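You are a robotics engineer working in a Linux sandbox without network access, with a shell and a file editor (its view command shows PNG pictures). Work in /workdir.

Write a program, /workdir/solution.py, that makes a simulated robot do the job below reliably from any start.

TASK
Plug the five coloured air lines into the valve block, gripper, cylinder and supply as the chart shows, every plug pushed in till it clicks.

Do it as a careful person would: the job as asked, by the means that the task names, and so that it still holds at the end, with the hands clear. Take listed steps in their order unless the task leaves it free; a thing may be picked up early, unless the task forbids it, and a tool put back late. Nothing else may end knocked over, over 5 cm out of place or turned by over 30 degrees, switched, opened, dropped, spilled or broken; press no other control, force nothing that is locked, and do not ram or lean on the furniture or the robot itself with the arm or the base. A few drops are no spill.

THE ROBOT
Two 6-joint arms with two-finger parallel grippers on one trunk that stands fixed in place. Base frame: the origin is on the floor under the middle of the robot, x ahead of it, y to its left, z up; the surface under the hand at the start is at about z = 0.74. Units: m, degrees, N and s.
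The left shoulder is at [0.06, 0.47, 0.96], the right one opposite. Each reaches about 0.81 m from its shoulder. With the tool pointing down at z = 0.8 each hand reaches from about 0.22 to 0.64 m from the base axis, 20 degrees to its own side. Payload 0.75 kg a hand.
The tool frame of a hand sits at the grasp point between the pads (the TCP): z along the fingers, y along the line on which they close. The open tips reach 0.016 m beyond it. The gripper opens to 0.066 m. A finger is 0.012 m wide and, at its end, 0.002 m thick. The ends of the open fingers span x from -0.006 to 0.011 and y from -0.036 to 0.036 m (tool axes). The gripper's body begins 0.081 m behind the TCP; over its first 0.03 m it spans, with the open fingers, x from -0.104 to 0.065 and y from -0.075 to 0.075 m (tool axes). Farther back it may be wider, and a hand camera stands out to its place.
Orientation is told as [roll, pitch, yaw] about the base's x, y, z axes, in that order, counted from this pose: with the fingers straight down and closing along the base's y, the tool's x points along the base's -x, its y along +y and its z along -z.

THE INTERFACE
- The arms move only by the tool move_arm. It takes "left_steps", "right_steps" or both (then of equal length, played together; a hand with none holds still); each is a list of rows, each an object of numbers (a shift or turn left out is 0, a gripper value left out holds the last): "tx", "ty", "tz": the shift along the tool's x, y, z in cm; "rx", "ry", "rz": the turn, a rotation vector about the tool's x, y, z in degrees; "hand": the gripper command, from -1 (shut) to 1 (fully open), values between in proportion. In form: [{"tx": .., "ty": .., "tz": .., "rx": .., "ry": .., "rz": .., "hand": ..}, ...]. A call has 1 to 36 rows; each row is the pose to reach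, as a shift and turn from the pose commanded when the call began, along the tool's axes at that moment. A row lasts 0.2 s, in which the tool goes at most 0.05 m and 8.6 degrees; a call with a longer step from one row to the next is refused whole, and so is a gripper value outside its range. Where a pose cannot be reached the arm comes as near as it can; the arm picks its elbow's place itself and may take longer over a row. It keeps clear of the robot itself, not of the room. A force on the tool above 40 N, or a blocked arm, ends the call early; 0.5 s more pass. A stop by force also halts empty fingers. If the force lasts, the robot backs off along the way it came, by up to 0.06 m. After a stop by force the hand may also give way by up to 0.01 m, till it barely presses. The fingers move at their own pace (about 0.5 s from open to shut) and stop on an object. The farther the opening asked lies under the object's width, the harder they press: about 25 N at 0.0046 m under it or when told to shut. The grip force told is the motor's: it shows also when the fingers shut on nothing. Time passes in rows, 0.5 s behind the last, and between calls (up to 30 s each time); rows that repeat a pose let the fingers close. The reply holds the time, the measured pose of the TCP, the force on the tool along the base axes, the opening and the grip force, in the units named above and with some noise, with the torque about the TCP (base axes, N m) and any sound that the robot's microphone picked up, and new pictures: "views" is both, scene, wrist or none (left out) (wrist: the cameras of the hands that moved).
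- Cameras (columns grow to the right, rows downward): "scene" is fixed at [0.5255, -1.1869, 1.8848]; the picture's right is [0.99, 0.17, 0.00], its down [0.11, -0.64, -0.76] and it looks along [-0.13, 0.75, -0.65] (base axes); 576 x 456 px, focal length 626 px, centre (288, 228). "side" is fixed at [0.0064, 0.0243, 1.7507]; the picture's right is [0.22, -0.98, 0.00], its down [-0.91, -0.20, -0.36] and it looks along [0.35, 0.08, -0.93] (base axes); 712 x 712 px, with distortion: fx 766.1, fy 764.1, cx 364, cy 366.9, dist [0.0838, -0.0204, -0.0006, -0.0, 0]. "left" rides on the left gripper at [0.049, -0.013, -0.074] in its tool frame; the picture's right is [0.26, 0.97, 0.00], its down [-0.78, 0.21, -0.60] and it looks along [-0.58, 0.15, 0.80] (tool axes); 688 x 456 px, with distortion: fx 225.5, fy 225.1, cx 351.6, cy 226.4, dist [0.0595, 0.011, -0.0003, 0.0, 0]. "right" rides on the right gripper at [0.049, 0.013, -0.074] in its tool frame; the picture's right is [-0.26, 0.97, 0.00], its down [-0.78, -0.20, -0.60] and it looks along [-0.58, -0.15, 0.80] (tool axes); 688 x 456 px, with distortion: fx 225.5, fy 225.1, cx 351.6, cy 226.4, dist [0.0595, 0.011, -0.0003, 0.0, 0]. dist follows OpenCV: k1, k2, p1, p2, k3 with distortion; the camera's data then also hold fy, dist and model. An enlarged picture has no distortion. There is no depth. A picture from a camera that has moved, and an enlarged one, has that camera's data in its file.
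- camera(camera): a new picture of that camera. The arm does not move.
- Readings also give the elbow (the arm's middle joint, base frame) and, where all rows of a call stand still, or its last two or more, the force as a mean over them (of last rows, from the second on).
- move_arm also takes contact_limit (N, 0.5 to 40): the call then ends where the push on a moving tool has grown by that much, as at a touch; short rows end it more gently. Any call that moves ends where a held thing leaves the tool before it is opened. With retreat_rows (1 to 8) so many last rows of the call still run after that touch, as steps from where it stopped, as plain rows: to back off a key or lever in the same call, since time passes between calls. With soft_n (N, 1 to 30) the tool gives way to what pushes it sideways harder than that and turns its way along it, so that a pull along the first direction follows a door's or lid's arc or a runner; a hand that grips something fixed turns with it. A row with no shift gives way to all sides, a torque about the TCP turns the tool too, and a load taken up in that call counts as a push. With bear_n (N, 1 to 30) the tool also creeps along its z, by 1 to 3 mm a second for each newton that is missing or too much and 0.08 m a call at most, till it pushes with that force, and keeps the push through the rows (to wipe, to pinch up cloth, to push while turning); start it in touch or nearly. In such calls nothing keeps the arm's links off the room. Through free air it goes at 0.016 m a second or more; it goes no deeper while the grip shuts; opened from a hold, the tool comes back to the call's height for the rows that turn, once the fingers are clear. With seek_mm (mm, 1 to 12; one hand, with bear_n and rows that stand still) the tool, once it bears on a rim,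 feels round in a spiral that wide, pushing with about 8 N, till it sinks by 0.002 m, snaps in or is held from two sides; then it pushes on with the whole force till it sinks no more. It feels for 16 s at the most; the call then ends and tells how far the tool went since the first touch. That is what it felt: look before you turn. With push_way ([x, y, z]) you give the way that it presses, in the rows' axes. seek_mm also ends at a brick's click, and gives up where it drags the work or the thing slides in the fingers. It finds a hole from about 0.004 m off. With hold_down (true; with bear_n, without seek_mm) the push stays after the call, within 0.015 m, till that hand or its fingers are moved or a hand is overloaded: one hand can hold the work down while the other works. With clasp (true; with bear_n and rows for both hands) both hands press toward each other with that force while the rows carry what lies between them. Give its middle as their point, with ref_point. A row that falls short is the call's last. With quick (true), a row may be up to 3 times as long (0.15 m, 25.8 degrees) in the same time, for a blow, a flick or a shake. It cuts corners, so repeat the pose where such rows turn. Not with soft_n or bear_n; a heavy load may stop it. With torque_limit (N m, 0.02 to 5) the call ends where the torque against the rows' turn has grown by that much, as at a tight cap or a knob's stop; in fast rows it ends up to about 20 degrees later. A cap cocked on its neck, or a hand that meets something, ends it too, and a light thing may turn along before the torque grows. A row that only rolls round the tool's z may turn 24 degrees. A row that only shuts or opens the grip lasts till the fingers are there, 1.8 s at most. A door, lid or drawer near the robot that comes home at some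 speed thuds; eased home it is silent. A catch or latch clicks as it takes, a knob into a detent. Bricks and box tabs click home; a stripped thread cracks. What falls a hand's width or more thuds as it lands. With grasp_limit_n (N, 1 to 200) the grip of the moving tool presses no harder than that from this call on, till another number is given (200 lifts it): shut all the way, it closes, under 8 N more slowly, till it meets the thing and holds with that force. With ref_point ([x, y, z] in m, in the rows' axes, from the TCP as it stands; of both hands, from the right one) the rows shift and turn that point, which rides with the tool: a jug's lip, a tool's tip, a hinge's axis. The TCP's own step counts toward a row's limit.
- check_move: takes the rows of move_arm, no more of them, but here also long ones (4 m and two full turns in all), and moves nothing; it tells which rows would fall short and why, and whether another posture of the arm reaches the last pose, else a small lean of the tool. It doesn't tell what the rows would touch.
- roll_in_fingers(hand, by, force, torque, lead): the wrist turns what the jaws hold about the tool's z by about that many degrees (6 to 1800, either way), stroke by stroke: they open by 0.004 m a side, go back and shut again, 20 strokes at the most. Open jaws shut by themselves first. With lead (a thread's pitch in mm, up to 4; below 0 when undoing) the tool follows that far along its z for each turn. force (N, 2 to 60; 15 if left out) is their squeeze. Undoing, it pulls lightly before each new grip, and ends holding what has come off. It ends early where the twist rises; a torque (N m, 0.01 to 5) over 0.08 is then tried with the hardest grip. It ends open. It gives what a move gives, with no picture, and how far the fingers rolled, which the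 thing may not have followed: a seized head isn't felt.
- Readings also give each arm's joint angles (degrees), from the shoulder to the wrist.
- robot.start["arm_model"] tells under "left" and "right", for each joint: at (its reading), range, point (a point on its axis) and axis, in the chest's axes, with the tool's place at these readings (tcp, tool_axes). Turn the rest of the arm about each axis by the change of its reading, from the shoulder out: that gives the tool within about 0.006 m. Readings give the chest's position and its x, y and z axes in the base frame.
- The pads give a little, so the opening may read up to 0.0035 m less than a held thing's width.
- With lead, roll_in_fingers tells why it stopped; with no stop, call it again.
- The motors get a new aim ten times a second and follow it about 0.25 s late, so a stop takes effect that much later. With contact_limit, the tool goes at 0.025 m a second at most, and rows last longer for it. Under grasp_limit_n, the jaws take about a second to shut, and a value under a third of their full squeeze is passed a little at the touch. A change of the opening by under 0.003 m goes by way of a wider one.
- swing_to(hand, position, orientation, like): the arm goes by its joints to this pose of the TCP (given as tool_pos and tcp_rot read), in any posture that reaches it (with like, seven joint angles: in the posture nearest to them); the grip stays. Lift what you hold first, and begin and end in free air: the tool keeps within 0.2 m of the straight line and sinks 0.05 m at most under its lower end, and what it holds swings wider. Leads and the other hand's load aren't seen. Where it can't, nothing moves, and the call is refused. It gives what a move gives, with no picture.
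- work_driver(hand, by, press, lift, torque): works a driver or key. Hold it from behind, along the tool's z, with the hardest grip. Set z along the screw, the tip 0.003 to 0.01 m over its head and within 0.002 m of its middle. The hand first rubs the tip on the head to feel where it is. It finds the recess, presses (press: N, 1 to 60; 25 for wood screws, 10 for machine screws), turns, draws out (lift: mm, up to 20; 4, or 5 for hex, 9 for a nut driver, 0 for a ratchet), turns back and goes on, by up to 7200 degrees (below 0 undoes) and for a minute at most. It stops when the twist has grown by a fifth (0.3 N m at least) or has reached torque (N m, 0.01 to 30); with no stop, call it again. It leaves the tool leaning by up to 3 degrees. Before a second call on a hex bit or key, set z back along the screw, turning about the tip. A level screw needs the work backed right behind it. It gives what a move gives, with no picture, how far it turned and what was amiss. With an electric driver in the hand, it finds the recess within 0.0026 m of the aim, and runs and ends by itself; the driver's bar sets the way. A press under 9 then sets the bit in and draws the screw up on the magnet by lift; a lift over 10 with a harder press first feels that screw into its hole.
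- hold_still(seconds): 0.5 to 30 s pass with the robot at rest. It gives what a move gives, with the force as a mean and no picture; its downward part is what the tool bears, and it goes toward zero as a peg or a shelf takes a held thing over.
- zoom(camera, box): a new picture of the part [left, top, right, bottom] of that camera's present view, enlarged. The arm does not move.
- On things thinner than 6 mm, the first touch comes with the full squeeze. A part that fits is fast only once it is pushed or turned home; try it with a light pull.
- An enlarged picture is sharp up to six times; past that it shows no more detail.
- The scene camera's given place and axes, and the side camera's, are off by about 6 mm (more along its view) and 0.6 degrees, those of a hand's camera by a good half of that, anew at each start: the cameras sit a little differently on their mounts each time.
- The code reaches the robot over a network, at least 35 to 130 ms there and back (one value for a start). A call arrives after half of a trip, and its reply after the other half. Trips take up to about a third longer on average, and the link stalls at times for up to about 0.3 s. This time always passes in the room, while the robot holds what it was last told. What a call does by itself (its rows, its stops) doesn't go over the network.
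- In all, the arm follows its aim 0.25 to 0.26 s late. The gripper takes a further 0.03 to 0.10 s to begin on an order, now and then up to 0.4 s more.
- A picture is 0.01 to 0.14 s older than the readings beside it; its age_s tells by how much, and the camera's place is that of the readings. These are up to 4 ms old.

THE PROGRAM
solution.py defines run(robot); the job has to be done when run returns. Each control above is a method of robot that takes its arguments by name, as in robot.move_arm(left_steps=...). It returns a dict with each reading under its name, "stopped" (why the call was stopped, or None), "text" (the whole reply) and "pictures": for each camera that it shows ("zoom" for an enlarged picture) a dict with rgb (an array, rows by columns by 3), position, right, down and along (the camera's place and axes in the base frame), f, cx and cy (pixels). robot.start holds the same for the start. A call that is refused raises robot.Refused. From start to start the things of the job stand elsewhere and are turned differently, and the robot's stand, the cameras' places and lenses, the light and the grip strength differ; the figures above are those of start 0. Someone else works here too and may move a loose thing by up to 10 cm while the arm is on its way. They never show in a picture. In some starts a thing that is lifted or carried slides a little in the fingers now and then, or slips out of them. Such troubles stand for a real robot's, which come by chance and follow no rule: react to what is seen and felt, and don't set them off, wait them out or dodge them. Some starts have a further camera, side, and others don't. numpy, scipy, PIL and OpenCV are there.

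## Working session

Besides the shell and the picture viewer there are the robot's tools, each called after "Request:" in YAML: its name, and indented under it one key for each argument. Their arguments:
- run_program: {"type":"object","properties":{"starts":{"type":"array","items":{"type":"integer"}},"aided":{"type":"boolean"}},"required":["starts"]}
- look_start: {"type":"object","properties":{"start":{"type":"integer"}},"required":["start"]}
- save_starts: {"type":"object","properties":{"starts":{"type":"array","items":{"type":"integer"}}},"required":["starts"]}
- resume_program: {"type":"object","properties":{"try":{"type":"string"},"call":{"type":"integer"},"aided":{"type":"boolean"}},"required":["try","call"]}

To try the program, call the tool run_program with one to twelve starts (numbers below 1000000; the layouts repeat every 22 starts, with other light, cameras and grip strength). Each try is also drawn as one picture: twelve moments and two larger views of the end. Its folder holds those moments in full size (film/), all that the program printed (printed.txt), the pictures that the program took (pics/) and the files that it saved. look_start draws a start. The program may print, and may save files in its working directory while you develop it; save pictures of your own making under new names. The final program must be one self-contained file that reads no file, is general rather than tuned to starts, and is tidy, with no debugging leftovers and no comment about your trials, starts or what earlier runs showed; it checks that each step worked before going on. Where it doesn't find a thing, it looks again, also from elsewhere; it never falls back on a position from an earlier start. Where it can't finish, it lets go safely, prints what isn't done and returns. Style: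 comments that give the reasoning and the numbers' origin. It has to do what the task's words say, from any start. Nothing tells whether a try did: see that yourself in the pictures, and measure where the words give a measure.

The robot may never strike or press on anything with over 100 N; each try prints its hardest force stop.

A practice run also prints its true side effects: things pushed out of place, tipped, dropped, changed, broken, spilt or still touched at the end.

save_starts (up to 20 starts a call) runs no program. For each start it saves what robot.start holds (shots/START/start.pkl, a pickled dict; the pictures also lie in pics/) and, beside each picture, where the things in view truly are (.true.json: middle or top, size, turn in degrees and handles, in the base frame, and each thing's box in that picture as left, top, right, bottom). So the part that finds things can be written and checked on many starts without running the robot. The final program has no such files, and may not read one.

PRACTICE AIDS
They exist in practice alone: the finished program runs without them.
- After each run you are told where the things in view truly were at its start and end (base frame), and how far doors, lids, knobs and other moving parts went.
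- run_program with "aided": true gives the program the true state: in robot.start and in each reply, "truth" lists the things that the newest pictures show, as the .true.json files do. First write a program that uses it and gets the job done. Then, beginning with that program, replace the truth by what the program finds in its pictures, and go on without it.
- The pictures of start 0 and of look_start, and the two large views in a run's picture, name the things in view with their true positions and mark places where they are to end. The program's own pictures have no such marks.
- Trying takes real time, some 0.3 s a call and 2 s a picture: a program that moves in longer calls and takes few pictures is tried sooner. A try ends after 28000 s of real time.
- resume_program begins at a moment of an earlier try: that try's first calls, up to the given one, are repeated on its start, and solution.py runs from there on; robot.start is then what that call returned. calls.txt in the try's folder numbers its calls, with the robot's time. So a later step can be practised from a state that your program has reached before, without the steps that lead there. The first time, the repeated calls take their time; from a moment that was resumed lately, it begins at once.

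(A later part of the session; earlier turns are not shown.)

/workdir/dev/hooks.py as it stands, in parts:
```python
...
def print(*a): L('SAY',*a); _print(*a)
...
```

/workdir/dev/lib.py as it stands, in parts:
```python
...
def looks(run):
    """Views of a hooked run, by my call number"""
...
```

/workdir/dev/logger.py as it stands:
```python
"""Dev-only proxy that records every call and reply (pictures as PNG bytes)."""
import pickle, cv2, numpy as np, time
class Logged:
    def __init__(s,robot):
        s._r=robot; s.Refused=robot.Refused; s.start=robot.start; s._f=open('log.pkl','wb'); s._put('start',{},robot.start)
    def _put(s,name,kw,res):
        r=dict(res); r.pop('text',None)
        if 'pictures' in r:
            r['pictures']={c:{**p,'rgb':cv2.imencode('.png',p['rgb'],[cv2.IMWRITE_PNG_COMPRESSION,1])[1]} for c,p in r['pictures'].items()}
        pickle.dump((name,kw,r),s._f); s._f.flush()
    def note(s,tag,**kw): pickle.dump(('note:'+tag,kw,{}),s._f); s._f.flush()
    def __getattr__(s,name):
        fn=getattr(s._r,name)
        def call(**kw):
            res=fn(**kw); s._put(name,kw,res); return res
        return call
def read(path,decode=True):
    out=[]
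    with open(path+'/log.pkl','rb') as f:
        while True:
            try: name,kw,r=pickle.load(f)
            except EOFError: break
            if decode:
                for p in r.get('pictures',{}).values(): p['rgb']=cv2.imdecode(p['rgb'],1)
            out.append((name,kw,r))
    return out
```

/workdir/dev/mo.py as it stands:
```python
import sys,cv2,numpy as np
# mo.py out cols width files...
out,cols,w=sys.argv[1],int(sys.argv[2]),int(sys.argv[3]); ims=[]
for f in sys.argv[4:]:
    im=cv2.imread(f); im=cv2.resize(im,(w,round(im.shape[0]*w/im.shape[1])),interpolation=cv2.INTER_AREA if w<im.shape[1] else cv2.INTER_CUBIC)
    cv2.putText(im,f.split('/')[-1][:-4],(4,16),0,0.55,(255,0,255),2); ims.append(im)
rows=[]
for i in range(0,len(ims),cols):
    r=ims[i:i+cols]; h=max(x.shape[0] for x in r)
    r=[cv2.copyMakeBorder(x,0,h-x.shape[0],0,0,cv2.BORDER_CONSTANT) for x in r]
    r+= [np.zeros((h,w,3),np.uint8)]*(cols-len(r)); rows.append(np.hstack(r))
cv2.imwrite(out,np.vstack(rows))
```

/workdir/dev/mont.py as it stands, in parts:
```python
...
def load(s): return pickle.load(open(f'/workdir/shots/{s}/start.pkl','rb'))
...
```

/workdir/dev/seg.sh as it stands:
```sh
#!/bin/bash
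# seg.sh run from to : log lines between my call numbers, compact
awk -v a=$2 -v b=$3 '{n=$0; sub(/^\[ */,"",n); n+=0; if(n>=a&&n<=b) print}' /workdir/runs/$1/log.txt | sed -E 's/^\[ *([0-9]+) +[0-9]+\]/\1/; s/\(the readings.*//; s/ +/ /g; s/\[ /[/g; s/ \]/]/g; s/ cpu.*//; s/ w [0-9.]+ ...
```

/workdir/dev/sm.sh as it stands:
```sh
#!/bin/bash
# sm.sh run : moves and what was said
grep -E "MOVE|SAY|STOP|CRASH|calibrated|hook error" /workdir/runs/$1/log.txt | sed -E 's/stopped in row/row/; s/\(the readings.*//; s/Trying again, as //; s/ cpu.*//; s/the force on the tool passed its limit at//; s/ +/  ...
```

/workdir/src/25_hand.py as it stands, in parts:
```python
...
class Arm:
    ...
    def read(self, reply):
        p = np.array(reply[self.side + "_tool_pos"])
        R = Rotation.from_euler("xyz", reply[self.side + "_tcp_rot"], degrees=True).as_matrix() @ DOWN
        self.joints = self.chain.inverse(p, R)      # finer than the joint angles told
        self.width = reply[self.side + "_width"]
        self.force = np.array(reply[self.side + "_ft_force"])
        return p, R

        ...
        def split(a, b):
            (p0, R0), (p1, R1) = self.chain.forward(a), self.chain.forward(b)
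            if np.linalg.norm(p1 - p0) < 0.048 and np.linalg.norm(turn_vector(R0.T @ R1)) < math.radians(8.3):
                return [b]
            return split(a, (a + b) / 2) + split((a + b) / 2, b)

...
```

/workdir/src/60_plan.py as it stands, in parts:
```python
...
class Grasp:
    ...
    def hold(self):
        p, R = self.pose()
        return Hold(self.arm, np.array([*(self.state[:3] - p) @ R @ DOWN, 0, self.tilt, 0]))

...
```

View /workdir/runs/022_start38/film.png

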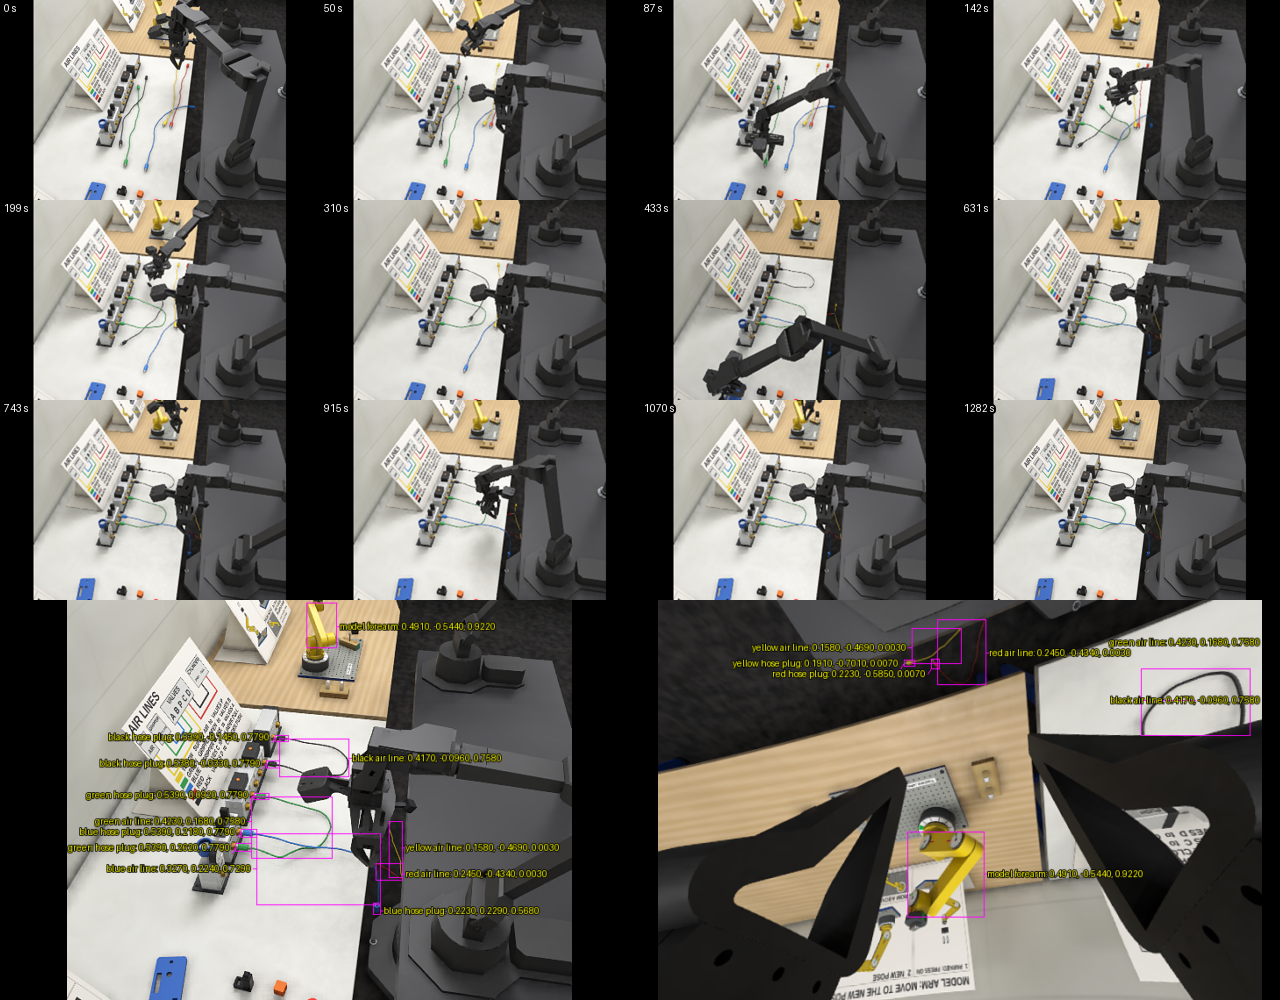

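```bash
cd /workdir/dev; python3 mo.py ../v/a.png 2 900 ../runs/022_start38/dbg/{044,157,252,280}_scene.jpg; ./seg.sh 022_start38 252 280 | cut -c1-170
```

```text
252 scene [245, 247, 250, 252] yel:LL435 gre:SS430 blu:LL405 red:LL435 bla:SS435
252 MOVE blue plug left [-162.7 115.1] 85 t/l [20. 0.] w/a [22. -3.] -> CLOSE
254 grip 24.00 -> 23.70 tip z 293.16 F [5.5 -1.7 3.8]
256 hover like 0.94 share 0.42 moved [0.7 -0.8 0.1] [-1. -0.2 1.4] vs truth [1.8 1.7 0.1]
257 settle [-1.9 -0.5 -0.3] F [2. -1.1 4.3]
258 settle [0.6 -1.9 0.3] F [-6.4 0.6 7.1]
259 grip 0.00 -> 12.80 tip z 4.27 F [-7.2 1. 8.]
261 hold share 0.59 [1. 0.1 -12.6] [-0. 19.9 -0.1] vs truth [2.2 1.8 -0.1]
262 heard thud, thud, thud, thud
264 hold share 0.65 [0.6 0.1 -12.1] [-0. 18. -0.1] vs truth [2.9 2.1 0.5]
264 port CLOSE fit 0.96 [1. -0.3 0.4]
265 settle [-1.1 1.1 -1.2] F [-10.8 6.6 2.6]
265 push from [-5.1 1.1 -1.2] [0.5 -0. 0.1]
266 at [0.9 -0.8 -0.4] F [-12.5 6.8 4.1]
267 at [4.1 -0.6 -0.5] F [-18.8 9.2 7.1]
268 heard snap
268 at [8.5 -0.6 -0.1] F [-19.6 7.6 6.1]
268 pushed True
270 grip 24.00 -> 23.90 tip z 36.89 F [3.8 -3.3 0.1]
280 scene [273, 275, 278, 280] yel:0 gre:SS430 blu:SL1010 red:0 bla:SS435
280 MOVE blue plug left [-19.7 211.1] -179 t/l [20. 10.] w/a [22. -3.] -> A
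```

View /workdir/v/a.png

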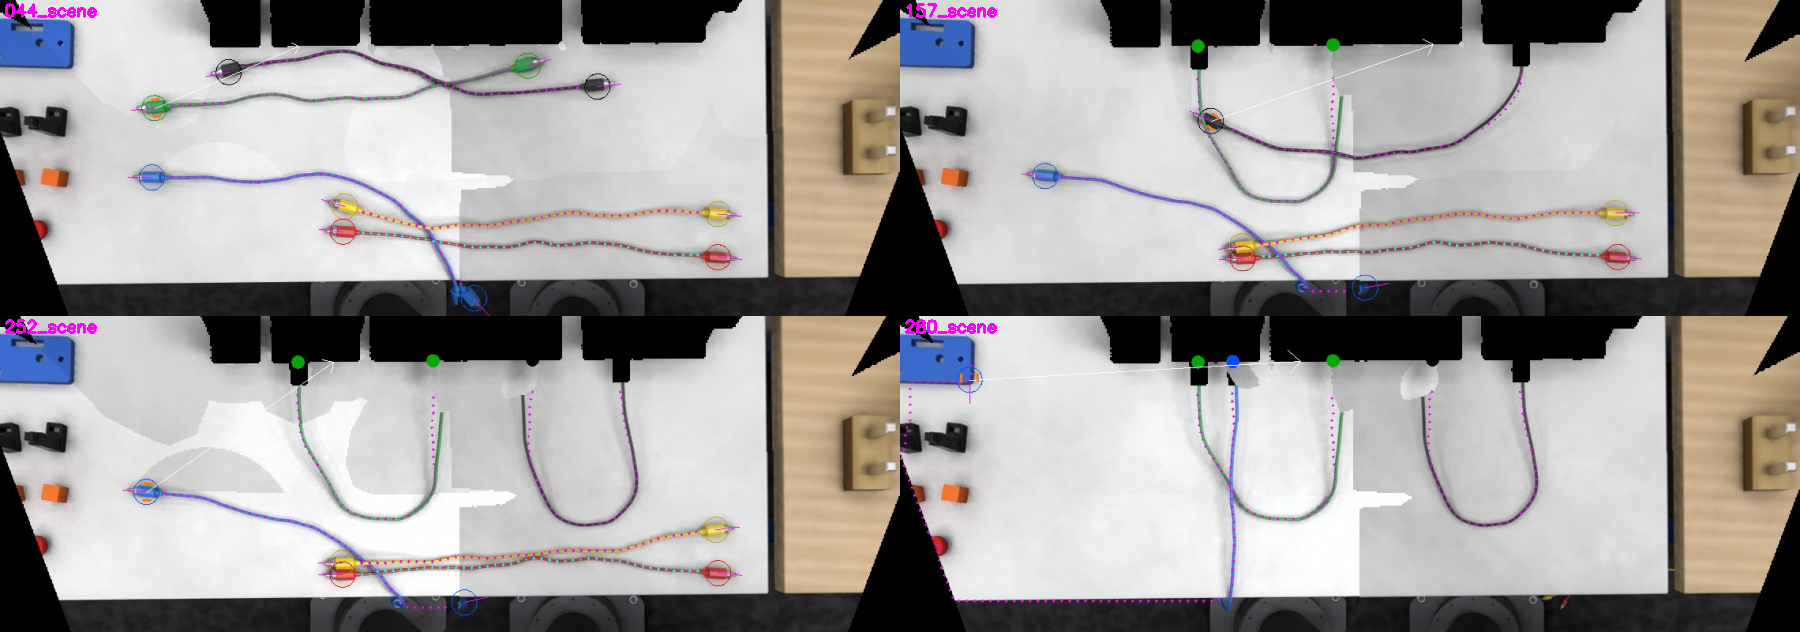

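```bash
cd /workdir/dev; cat > edge.py <<'EOF'
from lib import *
import re
for run in sys.argv[1:]:
    d='/workdir/runs/'+run; LK=[]
    with open(d+'/looks.pkl','rb') as f:
        while 1:
            try: LK.append(pickle.load(f))
            except EOFError: break
    mouth=float(re.search(r'calibrated \[ *([\d.]+)',open(d+'/log.txt').read()).group(1))/1000
    edge=0.2 if mouth<0.53 else 0.25
    out={}
    for l in LK:
        for t in l['truth']:
            c=t['centre']; k=t['name'][:3]
            if c[2]<0.76:
                o=out.setdefault(k,[9,9,0])
                if l['n']<46: o[0]=min(o[0],c[0]-edge)
                if c[0]-edge<o[1]: o[1]=c[0]-edge; o[2]=l['n']
    print(run,edge,' '.join(f'{k}:{o[0]*1e3:.0f}>{o[1]*1e3:.0f}@{o[2]}' for k,o in sorted(out.items()) if o[1]<0.07))
EOF
python3 edge.py $(cd ../runs; ls -d 014_* 022_*)
for r in 22 23 27 31 32 36 43; do echo == $r; ./sm.sh 022_start$r | cut -c1-100 | grep -v calib; done
```

```text
014_start0 0.2 red:27>-32@841
014_start1 0.2 red:35>-32@1063
014_start11 0.25 bla:178>58@229 red:41>41@4
014_start2 0.2 
014_start3 0.25 red:27>27@4
014_start4 0.25 red:48>48@4
014_start6 0.25 blu:47>47@4 red:31>31@4
014_start7 0.2 red:48>48@4
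022_start22 0.2 red:27>27@4
022_start23 0.2 red:35>35@4
022_start27 0.2 red:58>58@4
022_start31 0.2 red:45>45@4
022_start32 0.2 blu:29>29@4 red:60>60@4
022_start36 0.2 blu:42>42@4 red:45>45@4
022_start38 0.25 blu:-24>-42@264 red:30>-170@264 yel:84>-148@264
022_start43 0.2 red:52>51@205
== 22
[ 44 76] MOVE black plug right [ -80.1 -618.1] -95 t/l [20. 0.] w/a [22. -3.] -> PUSH
[ 73 117] MOVE black plug left [ -56. -139.8] 90 t/l [ 20. -20.] w/a [22. -3.] -> D
[104 161] MOVE green plug left [-61.1 2.6] 95 t/l [ 20. -10.] w/a [22. -3.] -> OPEN
[146 214] MOVE green hose left [ -34. -341.3] -54 t/l [20. 0.] w/a [14. 0.] -> [-225. -215.]
[169 251] MOVE green plug left [-115.8 -308.6] -40 t/l [ 20. -10.] w/a [22. -7.] -> B
[227 319] SAY the green plug did not click into B.
[237 334] MOVE green plug left [ -98.2 -268.6] -45 t/l [20. 0.] w/a [22. -3.] -> B
[267 374] MOVE yellow plug left [-130.6 41.2] 92 t/l [20. 0.] w/a [22. -3.] -> AIR
[307 425] MOVE yellow plug left [-112.3 -402. ] -77 t/l [20. 0.] w/a [22. -3.] -> P
[335 465] MOVE blue plug left [-165.5 54.6] 80 t/l [20. 0.] w/a [22. -3.] -> CLOSE
[368 510] MOVE blue plug left [-193.3 -453.3] -75 t/l [20. 0.] w/a [22. -3.] -> A
[413 565] MOVE red plug right [-276.9 -541.1] -95 t/l [ 20. -20.] w/a [22. -3.] -> PULL
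[441 602] MOVE red plug left [-249.2 -183.9] 105 t/l [20. 0.] w/a [22. -3.] -> C
[516 696] SAY All ten plugs have clicked in and are seen to be home.
== 23
[ 44 76] MOVE black plug right [ -31.2 -610.1] -93 t/l [20. 20.] w/a [22. -3.] -> PUSH
[ 73 116] MOVE black plug right [ -22.3 -138.1] 102 t/l [ 20. -28.] w/a [22. -3.] -> D
[105 160] MOVE green plug left [-121.1 -38.6] 91 t/l [20. 0.] w/a [22. -3.] -> OPEN
[133 197] MOVE green plug right [-118.6 -486.8] -80 t/l [12. 20.] w/a [22. 1.] -> B
[165 238] MOVE yellow plug left [-163.8 -127.1] 80 t/l [ 20. -20.] w/a [22. 1.] -> AIR
[194 275] MOVE yellow plug right [-198.7 -379.7] -90 t/l [20. 0.] w/a [22. -3.] -> P
[222 312] MOVE blue plug left [-113.4 38.7] 102 t/l [20. 0.] w/a [22. -3.] -> CLOSE
[251 350] MOVE red plug right [-266.5 -594.9] -95 t/l [ 20. -10.] w/a [22. -3.] -> PULL
[281 388] MOVE red plug right [-237.9 -173.7] 101 t/l [20. 0.] w/a [22. -3.] -> C
[311 427] MOVE blue plug right [ -3.9 -438.3] -90 t/l [12. 28.] w/a [18. 1.] -> A
[383 511] SAY All ten plugs have clicked in and are seen to be home.
== 27
[ 44 85] MOVE yellow plug left [-68. -92.5] 91 t/l [20. 0.] w/a [22. -3.] -> AIR
[ 72 122] MOVE yellow plug left [ -80.4 -401.3] -75 t/l [ 28. -10.] w/a [22. -3.] -> P
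[107 166] MOVE green plug left [-168.3 14.2] 100 t/l [20. 0.] w/a [22. -3.] -> OPEN
[137 207] MOVE green plug left [ -76.4 -471.7] -75 t/l [36. 10.] w/a [22. -3.] -> B
[169 248] MOVE black plug right [-144. -516.9] -70 t/l [20. 0.] w/a [22. -3.] -> PUSH
[197 285] MOVE black plug left [-154.4 -88.1] 81 t/l [ 20. -28.] w/a [22. -3.] -> D
[208 306] STOP row 4 (left hand): the held thing left the tool; the commanded pose is now the measur
[221 327] MOVE black plug left [-157.1 -90.8] 80 t/l [ 20. -28.] w/a [22. -3.] -> D
[256 383] MOVE blue plug left [-202.6 71.3] 90 t/l [20. 0.] w/a [22. -3.] -> CLOSE
[286 422] MOVE blue plug left [-195.5 -449.1] -74 t/l [20. 0.] w/a [22. -3.] -> A
[318 462] MOVE red plug right [-243.2 -552. ] -92 t/l [20. 0.] w/a [22. -3.] -> PULL
[347 499] MOVE red plug left [-237.4 -175.4] 101 t/l [20. 0.] w/a [22. -3.] -> C
[402 570] SAY All ten plugs have clicked in and are seen to be home.
== 31
[ 44 75] MOVE black plug right [-142.4 -557.7] -75 t/l [20. 0.] w/a [22. -3.] -> PUSH
[ 73 113] MOVE black plug left [ -60.4 -110.1] 75 t/l [20. 0.] w/a [22. -3.] -> D
[102 150] MOVE blue plug left [-125.5 43.5] 95 t/l [20. 0.] w/a [22. -3.] -> CLOSE
[133 190] MOVE blue plug left [ -59.1 -434. ] -82 t/l [20. 20.] w/a [22. -3.] -> A
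[163 231] MOVE yellow plug right [ -59.3 -588.3] -95 t/l [20. 10.] w/a [22. -3.] -> P
[183 258] STOP row 1 (right hand): the arm was blocked; the commanded pose is now the measured one
[195 273] MOVE yellow plug left [ -3.2 -40.3] 86 t/l [ 12. -28.] w/a [18. -3.] -> AIR
[224 312] MOVE green plug left [-134.7 -81.4] 90 t/l [20. 0.] w/a [22. -3.] -> OPEN
[254 350] MOVE green plug left [-104.9 -475.1] -75 t/l [20. 10.] w/a [22. -3.] -> B
[287 392] MOVE red plug right [-257.3 -586.1] -95 t/l [ 20. -10.] w/a [22. -3.] -> PULL
[315 427] MOVE red plug left [-240.5 -177.5] 105 t/l [20. 0.] w/a [22. -3.] -> C
[369 496] SAY All ten plugs have clicked in and are seen to be home.
== 32
[ 44 81] MOVE black plug right [ -30.6 -577.3] -88 t/l [20. 20.] w/a [22. -3.] -> PUSH
[ 76 124] MOVE black plug left [-49.5 -93.7] 91 t/l [ 20. -10.] w/a [22. -3.] -> D
[117 175] MOVE yellow plug left [-133.8 24.3] 89 t/l [20. 0.] w/a [22. -3.] -> AIR
[149 217] MOVE yellow plug left [ -64.2 -407.5] -77 t/l [20. 20.] w/a [22. 1.] -> P
[181 259] MOVE green plug left [ -74.3 -124.8] 35 t/l [20. 0.] w/a [22. -3.] -> OPEN
[214 300] MOVE green plug left [-127.9 -486.7] -81 t/l [36. 10.] w/a [22. -3.] -> B
[243 340] MOVE red plug right [-242.1 -632.7] -90 t/l [20. 0.] w/a [22. -3.] -> PULL
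[271 376] MOVE red plug left [-242.5 -178.3] 105 t/l [20. 0.] w/a [22. -3.] -> C
[301 416] MOVE blue plug left [-272.7 -79.6] 90 t/l [20. 20.] w/a [22. -3.] -> CLOSE
[330 455] MOVE blue plug left [-225.7 -497.5] -95 t/l [28. 10.] w/a [22. -3.] -> A
[382 525] SAY All ten plugs have clicked in and are seen to be home.
== 36
[ 44 76] MOVE green plug left [-81.8 69.2] 95 t/l [20. 0.] w/a [22. -3.] -> OPEN
[ 72 114] MOVE green plug right [ -23.1 -446.2] -67 t/l [20. 20.] w/a [22. -3.] -> B
[105 156] MOVE black plug right [-178.9 -624.9] -95 t/l [20. 0.] w/a [22. -3.] -> PUSH
[135 196] MOVE black plug left [-103.3 -131.5] 85 t/l [20. 0.] w/a [22. -3.] -> D
[166 236] MOVE yellow plug left [-137.5 -21.2] 85 t/l [20. 0.] w/a [22. -3.] -> AIR
[195 275] MOVE yellow plug right [-161. -399.9] -85 t/l [20. 0.] w/a [22. -3.] -> P
[224 314] MOVE red plug right [-248.3 -559.6] -90 t/l [ 20. -10.] w/a [22. -3.] -> PULL
[254 354] MOVE red plug right [-253.9 -176.2] 103 t/l [20. 0.] w/a [22. -3.] -> C
[283 393] MOVE blue plug left [-197.5 20.8] 83 t/l [20. 0.] w/a [22. -3.] -> CLOSE
[310 428] MOVE blue plug left [-204.1 -452.9] -110 t/l [20. 20.] w/a [22. 1.] -> A
[365 500] SAY All ten plugs have clicked in and are seen to be home.
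== 43
[ 53 99] MOVE green plug left [ -93.5 -133.6] 95 t/l [20. 0.] w/a [22. -3.] -> OPEN
[ 81 137] MOVE green plug right [ -42.6 -483.2] -71 t/l [20. 0.] w/a [22. -3.] -> B
[111 176] MOVE yellow plug right [-103.6 -484.3] -60 t/l [20. 0.] w/a [22. -3.] -> P
[141 216] MOVE yellow hose left [ -88.5 -103.9] -155 t/l [ 5. -22.] w/a [14. 0.] -> [-150. -215.]
[164 250] MOVE yellow plug left [ -99.4 -153.4] 37 t/l [20. 0.] w/a [22. -3.] -> AIR
[197 291] MOVE red plug right [-182.1 -613.9] -85 t/l [20. 0.] w/a [22. -3.] -> PULL
[225 329] MOVE red plug right [-249.2 -181.8] 105 t/l [20. 0.] w/a [22. -3.] -> C
[258 373] MOVE black plug right [-139.3 -476.4] -70 t/l [20. 0.] w/a [22. -3.] -> PUSH
[287 411] MOVE black plug left [-159.8 -83.6] 71 t/l [20. 10.] w/a [22. -3.] -> [-240. -155.]
[295 424] SAY the fingers did not close on the black plug alone.
[305 438] MOVE black plug left [-169.1 -108.6] 70 t/l [28. 0.] w/a [18. -7.] -> D
[336 478] MOVE blue plug left [-157. -38.8] 70 t/l [20. 0.] w/a [22. -3.] -> CLOSE
[367 518] MOVE blue plug right [-182. -501.2] -70 t/l [12. 20.] w/a [22. 1.] -> [-135. -425.]
[388 549] MOVE blue plug left [-135.4 -425.2] -65 t/l [28. 0.] w/a [22. -3.] -> A
[439 613] SAY All ten plugs have clicked in and are seen to be home.
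```

```bash
cd /workdir/dev; ./seg.sh 022_start22 169 227 | cut -c1-150 | grep -v "^[0-9]* at"; echo; ./seg.sh 022_start38 157 213 | cut -c1-150| grep -v "^[0-9]* at"; python3 mo.py ../v/a.png 5 360 ../runs/022_start22/dbg/1{69,7?,8?,9?}_*.jpg ../runs/022_start38/dbg/1{6?,7?,8?,9?}_*.jpg
```

```text
169 scene [162, 164, 167, 169] yel:LL425 gre:SL435 blu:LL425 red:LL425 bla:SS400
169 MOVE green plug left [-115.8 -308.6] -40 t/l [20. -10.] w/a [22. -7.] -> B
171 grip 24.00 -> 23.40 tip z 292.63 F [5.1 -0.4 3.8]
173 hover like 0.94 share 0.50 moved [3. -0.4 0.3] [1.2 0.6 0.1] vs truth [2.6 -4.7 0.3]
175 settle [1.7 -0.3 1.3] F [0.1 -1.6 -7.6]
177 settle [0.9 -0.7 -0.1] F [2.8 -1.8 3.7]
178 grip 0.00 -> 13.30 tip z 4.85 F [3. -3. 4.5]
180 hold share 0.71 [3. 0. -14.] [-0.2 21.5 0.2] vs truth [2. -3.4 0.3]
183 hold share 0.74 [3.2 0.1 -14.] [-0.3 23. 0.7] vs truth [1.1 -4.5 0.7]
183 port B fit 0.96 [-0. 1.8 0.]
184 settle [1.3 0.1 0.2] F [-9. 8. 3.]
184 push from [-2.7 0.1 0.2] [0. 0.2 -0.3]
187 pushed False
191 hold share 0.57 [3.4 0. -13.5] [-0.1 20.3 0.5] vs truth [1.8 -5.1 0.8]
191 port B fit 0.94 [-0. 1.8 0.]
192 settle [-0.6 -0.1 0.3] F [-9.8 8.8 2.9]
192 push from [-4.6 -0.1 0.3] [-0.2 -0.3 0.2]
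199 pushed False
203 hold share 0.70 [3.3 0. -13.3] [-0.1 19. 0.2] vs truth [1.5 -4.9 0.9]
203 port B fit 0.96 [-0. 2. 0.]
204 settle [0.3 0.6 0.7] F [-9.6 10.4 1.1]
204 push from [-3.7 0.7 0.7] [-0.2 0.1 0.3]
207 pushed False
211 hold share 0.57 [3.1 0. -13.] [0. 17.2 -0.2] vs truth [2.5 -5.3 0.6]
211 port B fit 0.95 [0.2 2. 0.1]
213 settle [1.3 0.3 -0.5] F [-9.3 9.4 1.7]
213 push from [-2.7 0.3 -0.5] [0.3 0.3 0.2]
220 pushed False
227 grip 22.00 -> 22.20 tip z 6.49 F [-4.1 3.8 3.6]
227 SAY Trying again, as the green plug did not click into B.

157 scene [150, 152, 155, 157] yel:LL435 gre:SS425 blu:LL405 red:LL435 bla:SL430
157 MOVE black plug left [-95. -93.7] 65 t/l [28. 20.] w/a [18. -3.] -> D
158 grip 24.00 -> 23.90 tip z 336.32 F [-8.5 4.6 -5.3]
160 hover like 0.91 share 0.18 moved [-0.1 3.6 -1.2] [9.8 -0.2 0.2] vs truth [3.6 3.9 -1.2]
161 settle [0.6 0.3 -2.6] F [-2.4 0.8 3.6]
163 settle [-2.5 -1.7 0.9] F [-14.4 8.3 11.]
164 grip 0.00 -> 13.40 tip z 8.30 F [1.2 -4.1 9.6]
166 hold share 0.76 [0.5 0.2 -18.2] [-0.2 27.6 22.3] vs truth [3.6 3.2 -0.6]
169 hold share 0.77 [0.3 0.3 -17.7] [-0.2 26.6 23.] vs truth [4.8 2.3 0.6]
169 port D fit 0.96 [0. 0.7 0.]
171 settle [0.8 -0. 0.1] F [-10.5 12.2 4.2]
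171 push from [-3.2 -0. 0.1] [-0.2 0.3 0.3]
174 pushed False
178 hold share 0.73 [0.3 0.4 -17.2] [-0.2 24.9 23.7] vs truth [4. 2.7 -0.1]
178 port D fit 0.95 [0.2 0.7 0.1]
179 settle [-0.4 -0.2 1.3] F [-11.1 12.3 2.9]
179 push from [-4.4 -0.2 1.3] [-0.1 0.1 0.1]
186 pushed False
187 heard snap
188 heard pop
190 hold share 0.65 [-0. 0.4 -17.4] [-0.3 25.8 46.1] vs truth [3.6 3.3 1.7]
190 port D fit 0.96 [0. 0.7 0.]
194 settle [-0.9 -0.8 1.1] F [-0.6 -1. -7.7]
194 push from [-4.9 -0.8 1.1] [-0.3 0.4 0.1]
197 pushed False
201 hold share 0.75 [-0.2 0.4 -17.9] [-0.2 27.2 45.2] vs truth [4. 2.4 0.4]
201 port D fit 0.95 [0.2 0.5 0.1]
203 settle [1. -0.6 0.3] F [-7.8 9.8 2.]
203 push from [-3. -0.7 0.3] [-0.1 -0.2 -0.2]
206 pushed False
213 grip 18.00 -> 17.60 tip z 8.59 F [-11.2 10.5 5.5]
213 SAY Trying again, as the black plug did not click into D.[ WARN:0@0.034] global loadsave.cpp:275 findDecoder imread_('../runs/022_start38/dbg/18?_*.jpg'): can't open/read file: check file path/integrity
Traceback (most recent call last):
  File "/workdir/dev/mo.py", line 5, in <module>
    im=cv2.imread(f); im=cv2.resize(im,(w,round(im.shape[0]*w/im.shape[1])),interpolation=cv2.INTER_AREA if w<im.shape[1] else cv2.INTER_CUBIC)
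                                                ^^^^^^^^
AttributeError: 'NoneType' object has no attribute 'shape'
```

View /workdir/v/a.png

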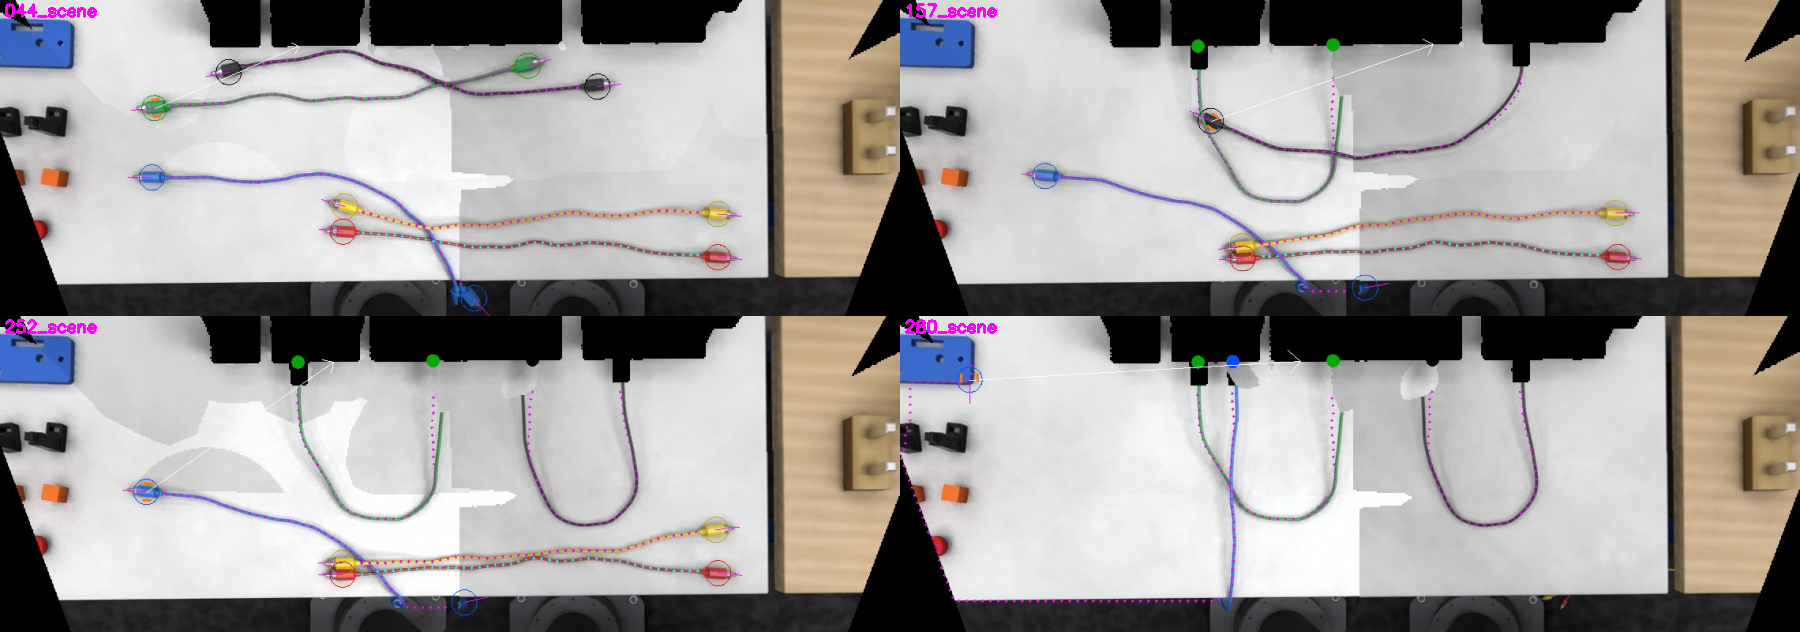

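```bash
cd /workdir/dev; ./seg.sh 022_start22 184 220 | grep -E " at |push" | cut -c1-90; echo; ./seg.sh 022_start38 171 190 | grep -E " at |push|heard" | cut -c1-90; cat > pushes.py <<'EOF'
import re,sys,numpy as np
for run in sys.argv[1:]:
    out=[]; cur=[]; hold=''
    for l in open(f'/workdir/runs/{run}/log.txt'):
        if 'hold share' in l: hold=re.search(r'\[([^\]]*)\] \[',l[12:]).group(1).split()
        if ' port ' in l and 'seat' not in l: port=l.split('port')[1].split()[0]
        if 'push from' in l: cur=[]
        m=re.search(r'   at \[([^\]]*)\] F \[([^\]]*)\]',l)
        if m: cur.append((np.array(m.group(1).split(),float),np.array(m.group(2).split(),float)))
        if 'pushed' in l: out.append(f"{port}:{'ok' if 'True' in l else 'NO'}{len(cur)-1}({cur[-1][0][0]:.0f},{-cur[-1][1][0]:.0f}N,z{float(hold[2]):.0f})")
    print(run[4:],' '.join(out))
EOF
python3 pushes.py $(cd ../runs; ls -d 022_*)
```

```text
184 push from [-2.7 0.1 0.2] [0. 0.2 -0.3]
185 at [-0.2 -2. -0.4] F [-10.7 10. 4.2]
186 at [0.2 -2.1 -0.9] F [-16.8 12. 4.9]
187 at [0.7 -2.4 -3.5] F [-24.3 13.8 5.9]
187 pushed False
192 push from [-4.6 -0.1 0.3] [-0.2 -0.3 0.2]
193 at [0.6 0.4 -1.3] F [-11.5 9.8 2.5]
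194 at [3.7 0.4 -1.] F [-17.8 11.8 4.6]
195 at [5. -0.6 -1.9] F [-22.2 12.5 4.4]
196 at [5.8 -0.6 -2.8] F [-26. 13.3 5.3]
197 at [5.9 -0.8 -3.4] F [-29.2 13.3 5.2]
198 at [6.1 -0.9 -3.5] F [-31. 13.2 4.9]
199 at [6.5 -0.7 -3.7] F [-32.1 12.8 5.5]
199 pushed False
204 push from [-3.7 0.7 0.7] [-0.2 0.1 0.3]
205 at [0.1 -2.1 1.1] F [-11.3 9.5 2.3]
206 at [0.9 -2.6 0.5] F [-18.4 11.7 4.2]
207 at [1.3 -3.2 -0.9] F [-26.8 14.7 5.2]
207 pushed False
213 push from [-2.7 0.3 -0.5] [0.3 0.3 0.2]
214 at [1.3 -2.2 0.4] F [-13.5 11.6 3.6]
215 at [3.9 -1.4 0.3] F [-17.7 12.8 6.2]
216 at [5.2 -1.5 -0.1] F [-20.8 10.6 8.2]
217 at [5.9 -1.2 -0.7] F [-26.9 12.9 6.2]
218 at [6.4 -1.2 -1.6] F [-27.6 11.2 5.]
219 at [6.7 -1.1 -2.] F [-30.5 12.6 5.3]
220 at [7.6 -0.8 -2.3] F [-31.8 11.4 4.9]
220 pushed False

171 push from [-3.2 -0. 0.1] [-0.2 0.3 0.3]
172 at [-0. -1. -1.8] F [-13.4 12.8 3.9]
173 at [0.6 -1.5 -2.1] F [-15.4 11.7 6.5]
174 at [0.9 -2.8 -3.1] F [-25. 16.9 5.3]
174 pushed False
179 push from [-4.4 -0.2 1.3] [-0.1 0.1 0.1]
180 at [0.7 -0.7 -0.3] F [-14.3 12.6 4.4]
181 at [3. -1.4 -1.4] F [-18.3 14.4 4.7]
182 at [4.4 -1.8 -1.9] F [-24.7 16.7 5.8]
183 at [5.1 -1.8 -2.1] F [-18.2 8.1 6.4]
184 at [5.5 -2.2 -2.6] F [-30.5 17. 6.3]
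185 at [5.7 -2.2 -2.4] F [-27.3 12.8 5.3]
186 at [7.6 -1.7 -2.4] F [-15. -1.8 2.1]
186 pushed False
187 heard snap
188 heard pop
start22 PUSH:ok3(10,20N,z-12) D:ok4(10,22N,z-16) OPEN:NO6(6,33N,z-14) OPEN:ok4(8,19N,z-14) B:NO2(1,24N,z-14) B:NO6(6,32N,z-14) B:NO2(1,27N,z-13) B:NO6(8,32N,z-13) B:ok3(10,23N,z-12) AIR:NO2(0,26N,z-11) AIR:ok5(8,27N,z-11) P:ok2(8,21N,z-12) CLOSE:ok4(8,24N,z-11) A:NO6(7,29N,z-11) A:ok4(9,25N,z-11) PULL:ok3(10,17N,z-16) C:NO2(2,30N,z-11) C:ok4(10,22N,z-11)
start23 PUSH:ok3(9,19N,z-15) D:ok5(10,23N,z-16) OPEN:ok3(10,19N,z-12) B:ok3(9,20N,z-13) AIR:ok3(10,19N,z-14) P:ok3(9,23N,z-11) CLOSE:ok4(9,19N,z-12) PULL:ok5(8,22N,z-15) C:ok3(9,21N,z-10) A:NO2(2,28N,z-13) A:ok4(8,22N,z-12)
start27 AIR:ok3(9,20N,z-12) P:ok3(10,14N,z-13) OPEN:ok4(10,20N,z-13) B:ok4(11,18N,z-16) PUSH:ok2(8,19N,z-12) D:ok6(8,22N,z-18) CLOSE:ok4(10,20N,z-12) A:ok3(9,19N,z-12) PULL:ok3(8,19N,z-13) C:ok4(9,19N,z-12)
start31 PUSH:ok3(9,19N,z-11) D:ok3(8,20N,z-12) CLOSE:ok4(11,18N,z-12) A:ok3(9,20N,z-15) P:ok6(9,-4N,z-14) AIR:ok4(9,20N,z-15) OPEN:ok3(9,18N,z-11) B:ok3(8,18N,z-14) PULL:ok3(8,22N,z-13) C:ok3(10,16N,z-11)
start32 PUSH:ok4(10,22N,z-16) D:NO2(0,22N,z-14) D:ok2(9,22N,z-14) AIR:ok3(9,14N,z-12) P:ok3(9,21N,z-15) OPEN:ok4(10,25N,z-12) B:ok3(10,18N,z-16) PULL:ok3(10,20N,z-12) C:ok2(8,16N,z-12) CLOSE:ok3(10,20N,z-16) A:ok3(9,18N,z-16)
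start36 OPEN:ok3(9,19N,z-12) B:ok4(9,21N,z-17) PUSH:ok4(11,23N,z-13) D:ok5(11,28N,z-11) AIR:ok3(9,24N,z-11) P:ok3(8,22N,z-11) PULL:ok4(9,16N,z-14) C:ok3(8,21N,z-11) CLOSE:ok2(7,18N,z-10) A:ok3(9,23N,z-14)
start38 OPEN:ok3(8,19N,z-12) B:ok3(8,22N,z-12) PUSH:ok3(9,21N,z-14) D:NO2(1,25N,z-18) D:NO6(8,15N,z-17) D:NO2(1,18N,z-17) D:NO2(-0,22N,z-18) D:ok2(8,22N,z-12) CLOSE:ok2(8,20N,z-12)
start43 OPEN:ok3(8,18N,z-12) B:ok4(10,25N,z-12) P:ok3(10,25N,z-11) AIR:ok3(10,18N,z-11) PULL:ok3(9,20N,z-12) C:ok3(9,14N,z-11) PUSH:ok3(10,18N,z-12) D:ok4(9,17N,z-17) CLOSE:ok3(9,19N,z-11) A:ok3(10,17N,z-13)
```

```bash
cd /workdir/dev; cat > pushes2.py <<'EOF'
import re,sys,numpy as np
import matplotlib; 
R=[]
for run in sys.argv[1:]:
    cur=[]
    for l in open(f'/workdir/runs/{run}/log.txt'):
        if 'push from' in l: cur=[]
        m=re.search(r'   at \[([^\]]*)\] F \[([^\]]*)\]',l)
        if m: cur.append(np.array(m.group(1).split()+m.group(2).split(),float))
        if 'pushed' in l and cur: R.append((1 if 'True' in l else 0 if len(cur)<=4 else 2,np.array(cur)))
np.set_printoptions(precision=1,suppress=True,linewidth=200)
for k,name in((1,'ok'),(0,'rim'),(2,'stuck')):
    A=np.array([c[0,:3] for o,c in R if o==k]); B=np.array([c[-1,:3] for o,c in R if o==k])
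    print(name,len(A),'first mean',A.mean(0),'sd',A.std(0),'last mean',B.mean(0),'sd',B.std(0))
    if k!=1: print(np.c_[A,B].T)
    else: print('pct lateral',np.percentile(np.hypot(A[:,1],A[:,2]),[50,75,90,97]))
EOF
sed -i '/matplotlib/d' pushes2.py; python3 pushes2.py $(cd ../runs; ls -d 014_* 022_*); ./seg.sh 022_start27 197 221 | cut -c1-150;  ./seg.sh 022_start31 176 186 | cut -c1-150; ./seg.sh 022_start43 287 296 | cut -c1-150
```

```text
ok 155 first mean [ 0.6 -0.  -0.2] sd [0.6 0.7 0.7] last mean [ 9.   0.  -0.4] sd [1.  0.7 0.7]
pct lateral [0.7 1.  1.6 2.3]
rim 28 first mean [-0.5 -0.1 -1.2] sd [0.9 1.2 1.2] last mean [ 0.5 -0.  -2.7] sd [0.9 2.5 1.5]
[[-0.7 -0.2 -0.5 -0.4  0.1 -1.4 -0.4  0.9 -0.6 -0.5 -0.9 -1.  -1.  -1.3  0.1 -3.3 -2.4 -1.9  0.8 -0.2  0.1 -0.8  1.2 -0.6 -0.4 -0.   0.4 -0.4]
 [ 0.8  0.3 -0.6 -2.8 -1.3  1.   0.8  1.1  0.2  0.1  0.7  0.4 -0.6  0.8  0.3  1.8  2.3  1.1  0.8 -2.  -2.1 -0.2 -0.9 -0.7  0.6 -1.  -0.5 -2. ]
 [-1.3 -1.2 -1.   0.4 -0.6 -2.  -0.6 -1.9 -1.3 -1.8 -1.9 -1.4 -1.4 -0.9 -1.9 -1.4 -1.6 -2.6 -0.8 -0.4  1.1 -0.9 -1.9 -2.3 -4.5 -1.8  2.1 -0.6]
 [ 0.2  1.1  0.6  0.   1.2 -0.6  1.   1.7  0.2  0.6 -0.5 -1.1 -0.1  0.3  1.5 -2.5  0.4  0.6  1.8  0.7  1.3  0.1  1.5  1.6  0.2  0.9  1.2 -0.2]
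 [-0.   0.1 -2.2 -3.4 -3.1  2.7  1.5 -0.2  0.7  0.6  4.5  1.8 -0.1  2.2 -0.5  3.8  4.1  2.6  2.4 -2.4 -3.2 -0.3 -2.8  2.1 -1.3 -2.8 -2.2 -5. ]
 [-4.9 -3.5 -0.8 -0.1 -0.8 -2.2 -2.6 -2.9 -1.7 -4.4 -4.  -1.8 -2.9 -2.7 -1.6 -5.1 -3.2 -4.5 -2.2 -3.5 -0.9 -3.3 -3.  -2.5 -6.  -3.1  0.6 -2.4]]
stuck 10 first mean [ 0.6  0.1 -0.3] sd [0.7 1.  0.7] last mean [ 6.6  0.2 -2.9] sd [1.  1.7 1.4]
[[-1.  -0.2  0.9  0.6  0.8  1.6  0.6  1.3  0.5  0.7]
 [ 0.4  1.3 -0.2  1.5  0.5  0.   0.4 -2.2 -0.2 -0.7]
 [ 0.6 -0.5 -0.8  0.6  0.  -0.7 -1.3  0.4 -1.2 -0.3]
 [ 4.4  5.4  6.7  7.8  7.5  6.1  6.5  7.6  6.7  7.6]
 [ 3.3  3.6 -0.2 -0.4 -0.1 -0.2 -0.7 -0.8 -0.4 -1.7]
 [-4.6 -4.  -1.  -0.6 -1.7 -4.5 -3.7 -2.3 -3.9 -2.4]]
197 scene [190, 192, 195, 197] yel:SS430 gre:SS430 blu:LL435 red:LL430 bla:SL435
197 MOVE black plug left [-154.4 -88.1] 81 t/l [20. -28.] w/a [22. -3.] -> D
198 grip 24.00 -> 24.20 tip z 335.81 F [-8.9 6.1 -6.5]
201 hover like 0.89 share 0.23 moved [-2.3 -4.5 -0.1] [-6.7 -0.1 -0.6] vs truth [-1.1 0.1 -0.1]
202 settle [-0.9 0.9 0.4] F [0.3 -2. 3.2]
206 settle [0.2 -1.5 0.4] F [3.7 -5.5 2.]
207 grip 0.00 -> 13.40 tip z 8.94 F [3.5 -4.9 4.]
208 STOP stopped in row 4 (left hand): the held thing left the tool; the commanded pose is now the measured one
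208 SAY Trying again, as the arm was stopped.
210 grip 20.00 -> 20.00 tip z 25.77 F [-2.9 3.7 4.]
221 scene [214, 216, 219, 221] yel:SS430 gre:SS430 blu:LL435 red:LL430 bla:SL435
221 MOVE black plug left [-157.1 -90.8] 80 t/l [20. -28.] w/a [22. -3.] -> D
176 settle [0.8 0.6 -0.2] F [-11.1 -15.3 4.]
176 push from [-3.2 0.6 -0.2] [0.1 0.2 0.]
177 at [1. 0.9 -0.5] F [-14. -17.1 5.1]
178 at [3.6 1. -1.] F [-19.4 -17.8 5.8]
179 at [5. 1.6 -1.7] F [-23.4 -18.3 6.7]
180 at [5.4 2.2 -2.2] F [-25.3 -16.8 6.]
181 at [6.1 2.5 -2.5] F [-27.2 -19.5 6.2]
182 at [7.9 2. -2.5] F [-18. -6.2 2.5]
183 STOP stopped in row 1 (right hand): the arm was blocked; the commanded pose is now the measured one
183 heard snap
183 at [8.8 2. -2.5] F [3.5 4.1 1.9]
183 pushed True
185 grip 24.00 -> 24.40 tip z 36.51 F [3.8 5. 0.2]
287 scene [280, 282, 285, 287] yel:SS430 gre:SS430 blu:LL435 red:SS435 bla:SL435
287 MOVE black plug left [-159.8 -83.6] 71 t/l [20. 10.] w/a [22. -3.] -> [-240. -155.]
288 grip 24.00 -> 24.20 tip z 336.05 F [-5.9 4.7 -5.]
290 hover like 0.94 share 0.27 moved [-0.4 -2.1 0.2] [0.3 0. 0.5] vs truth [1.1 -0.2 0.2]
291 settle [-0.3 0.2 0.4] F [1.4 -2. 3.7]
293 settle [0.6 -0.3 1.9] F [2.7 -6.1 14.3]
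294 grip 0.00 -> 4.00 tip z 6.76 F [1.5 -0.9 12.4]
295 grip 22.00 -> 21.10 tip z 7.53 F [-3.8 0.8 15.7]
295 SAY Trying again, as the fingers did not close on the black plug alone.
```

```bash
cd /workdir/dev; python3 mo.py ../v/a.png 4 450 ../runs/022_start27/dbg/{201_hover,22?_hover}.jpg ../runs/022_start43/dbg/{290_hover,30?_hover}.jpg ../runs/022_start38/dbg/{160_hover,22?_hover,28?_hover,30?_hover}.jpg; grep -h "hover like" ../runs/022_start{22,23,27,31,32,36,43}/log.txt | awk '{for(i=1;i<=NF;i++){if($i=="like")a=$(i+1); if($i=="share")b=$(i+1)}; printf "%s/%s ",a,b}'; echo; grep "hover like" ../runs/022_start38/log.txt | cut -c1-50
```

```text
0.92/0.52 0.92/0.41 0.92/0.91 0.94/0.50 0.94/0.46 0.97/0.39 0.97/0.40 0.93/0.84 0.96/0.44 0.95/0.39 0.92/0.88 0.94/0.34 0.96/0.36 0.93/0.42 0.90/0.39 0.83/0.30 0.93/0.43 0.93/0.42 0.94/0.28 0.90/0.86 0.93/0.42 0.94/0.41 0.97/0.37 0.93/0.48 0.98/0.23 0.92/0.44 0.89/0.23 0.91/0.31 0.92/0.44 0.94/0.88 0.91/0.89 0.91/0.43 0.92/0.44 0.92/0.30 0.93/0.40 0.94/0.38 0.94/0.41 0.93/0.43 0.90/0.86 0.96/0.31 0.93/0.37 0.92/0.82 0.93/0.44 0.93/0.41 0.97/0.42 0.94/0.88 0.95/0.90 0.97/0.23 0.92/0.44 0.94/0.88 0.96/0.37 0.98/0.24 0.96/0.41 0.95/0.86 0.94/0.43 0.93/0.40 0.96/0.41 0.97/0.40 0.94/0.41 0.92/0.85 0.94/0.39 0.95/0.35 0.96/0.88 0.95/0.45 0.96/0.89 0.96/0.89 0.94/0.88 0.91/0.90 0.94/0.80 0.94/0.27 0.90/0.33 0.95/0.42 0.93/0.43 0.97/0.40 
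[ 47    85]  hover like 0.96 share 0.86 moved [ 0.
[100   162]  hover like 0.95 share 0.90 moved [-1.
[130   199]  hover like 0.92 share 0.86 moved [-1.
[160   236]  hover like 0.91 share 0.18 moved [-0.
[227   315]  hover like 0.92 share 0.41 moved [-0.
[256   355]  hover like 0.94 share 0.42 moved [ 0.
[284   394]  hover like 0.76 share 0.17 moved [ 5.
[306   429]  hover like 0.58 share 0.11 moved [ 0.
[328   461]  hover like 0.65 share 0.12 moved [-0.
[347   491]  hover like 0.74 share 0.14 moved [-1.
[365   520]  hover like 0.59 share 0.06 moved [ 2.
[384   548]  hover like 0.65 share 0.17 moved [ 1.
[580   854]  hover like 0.54 share 0.03 moved [14.
[616   908]  hover like 0.55 share 0.03 moved [13.
```

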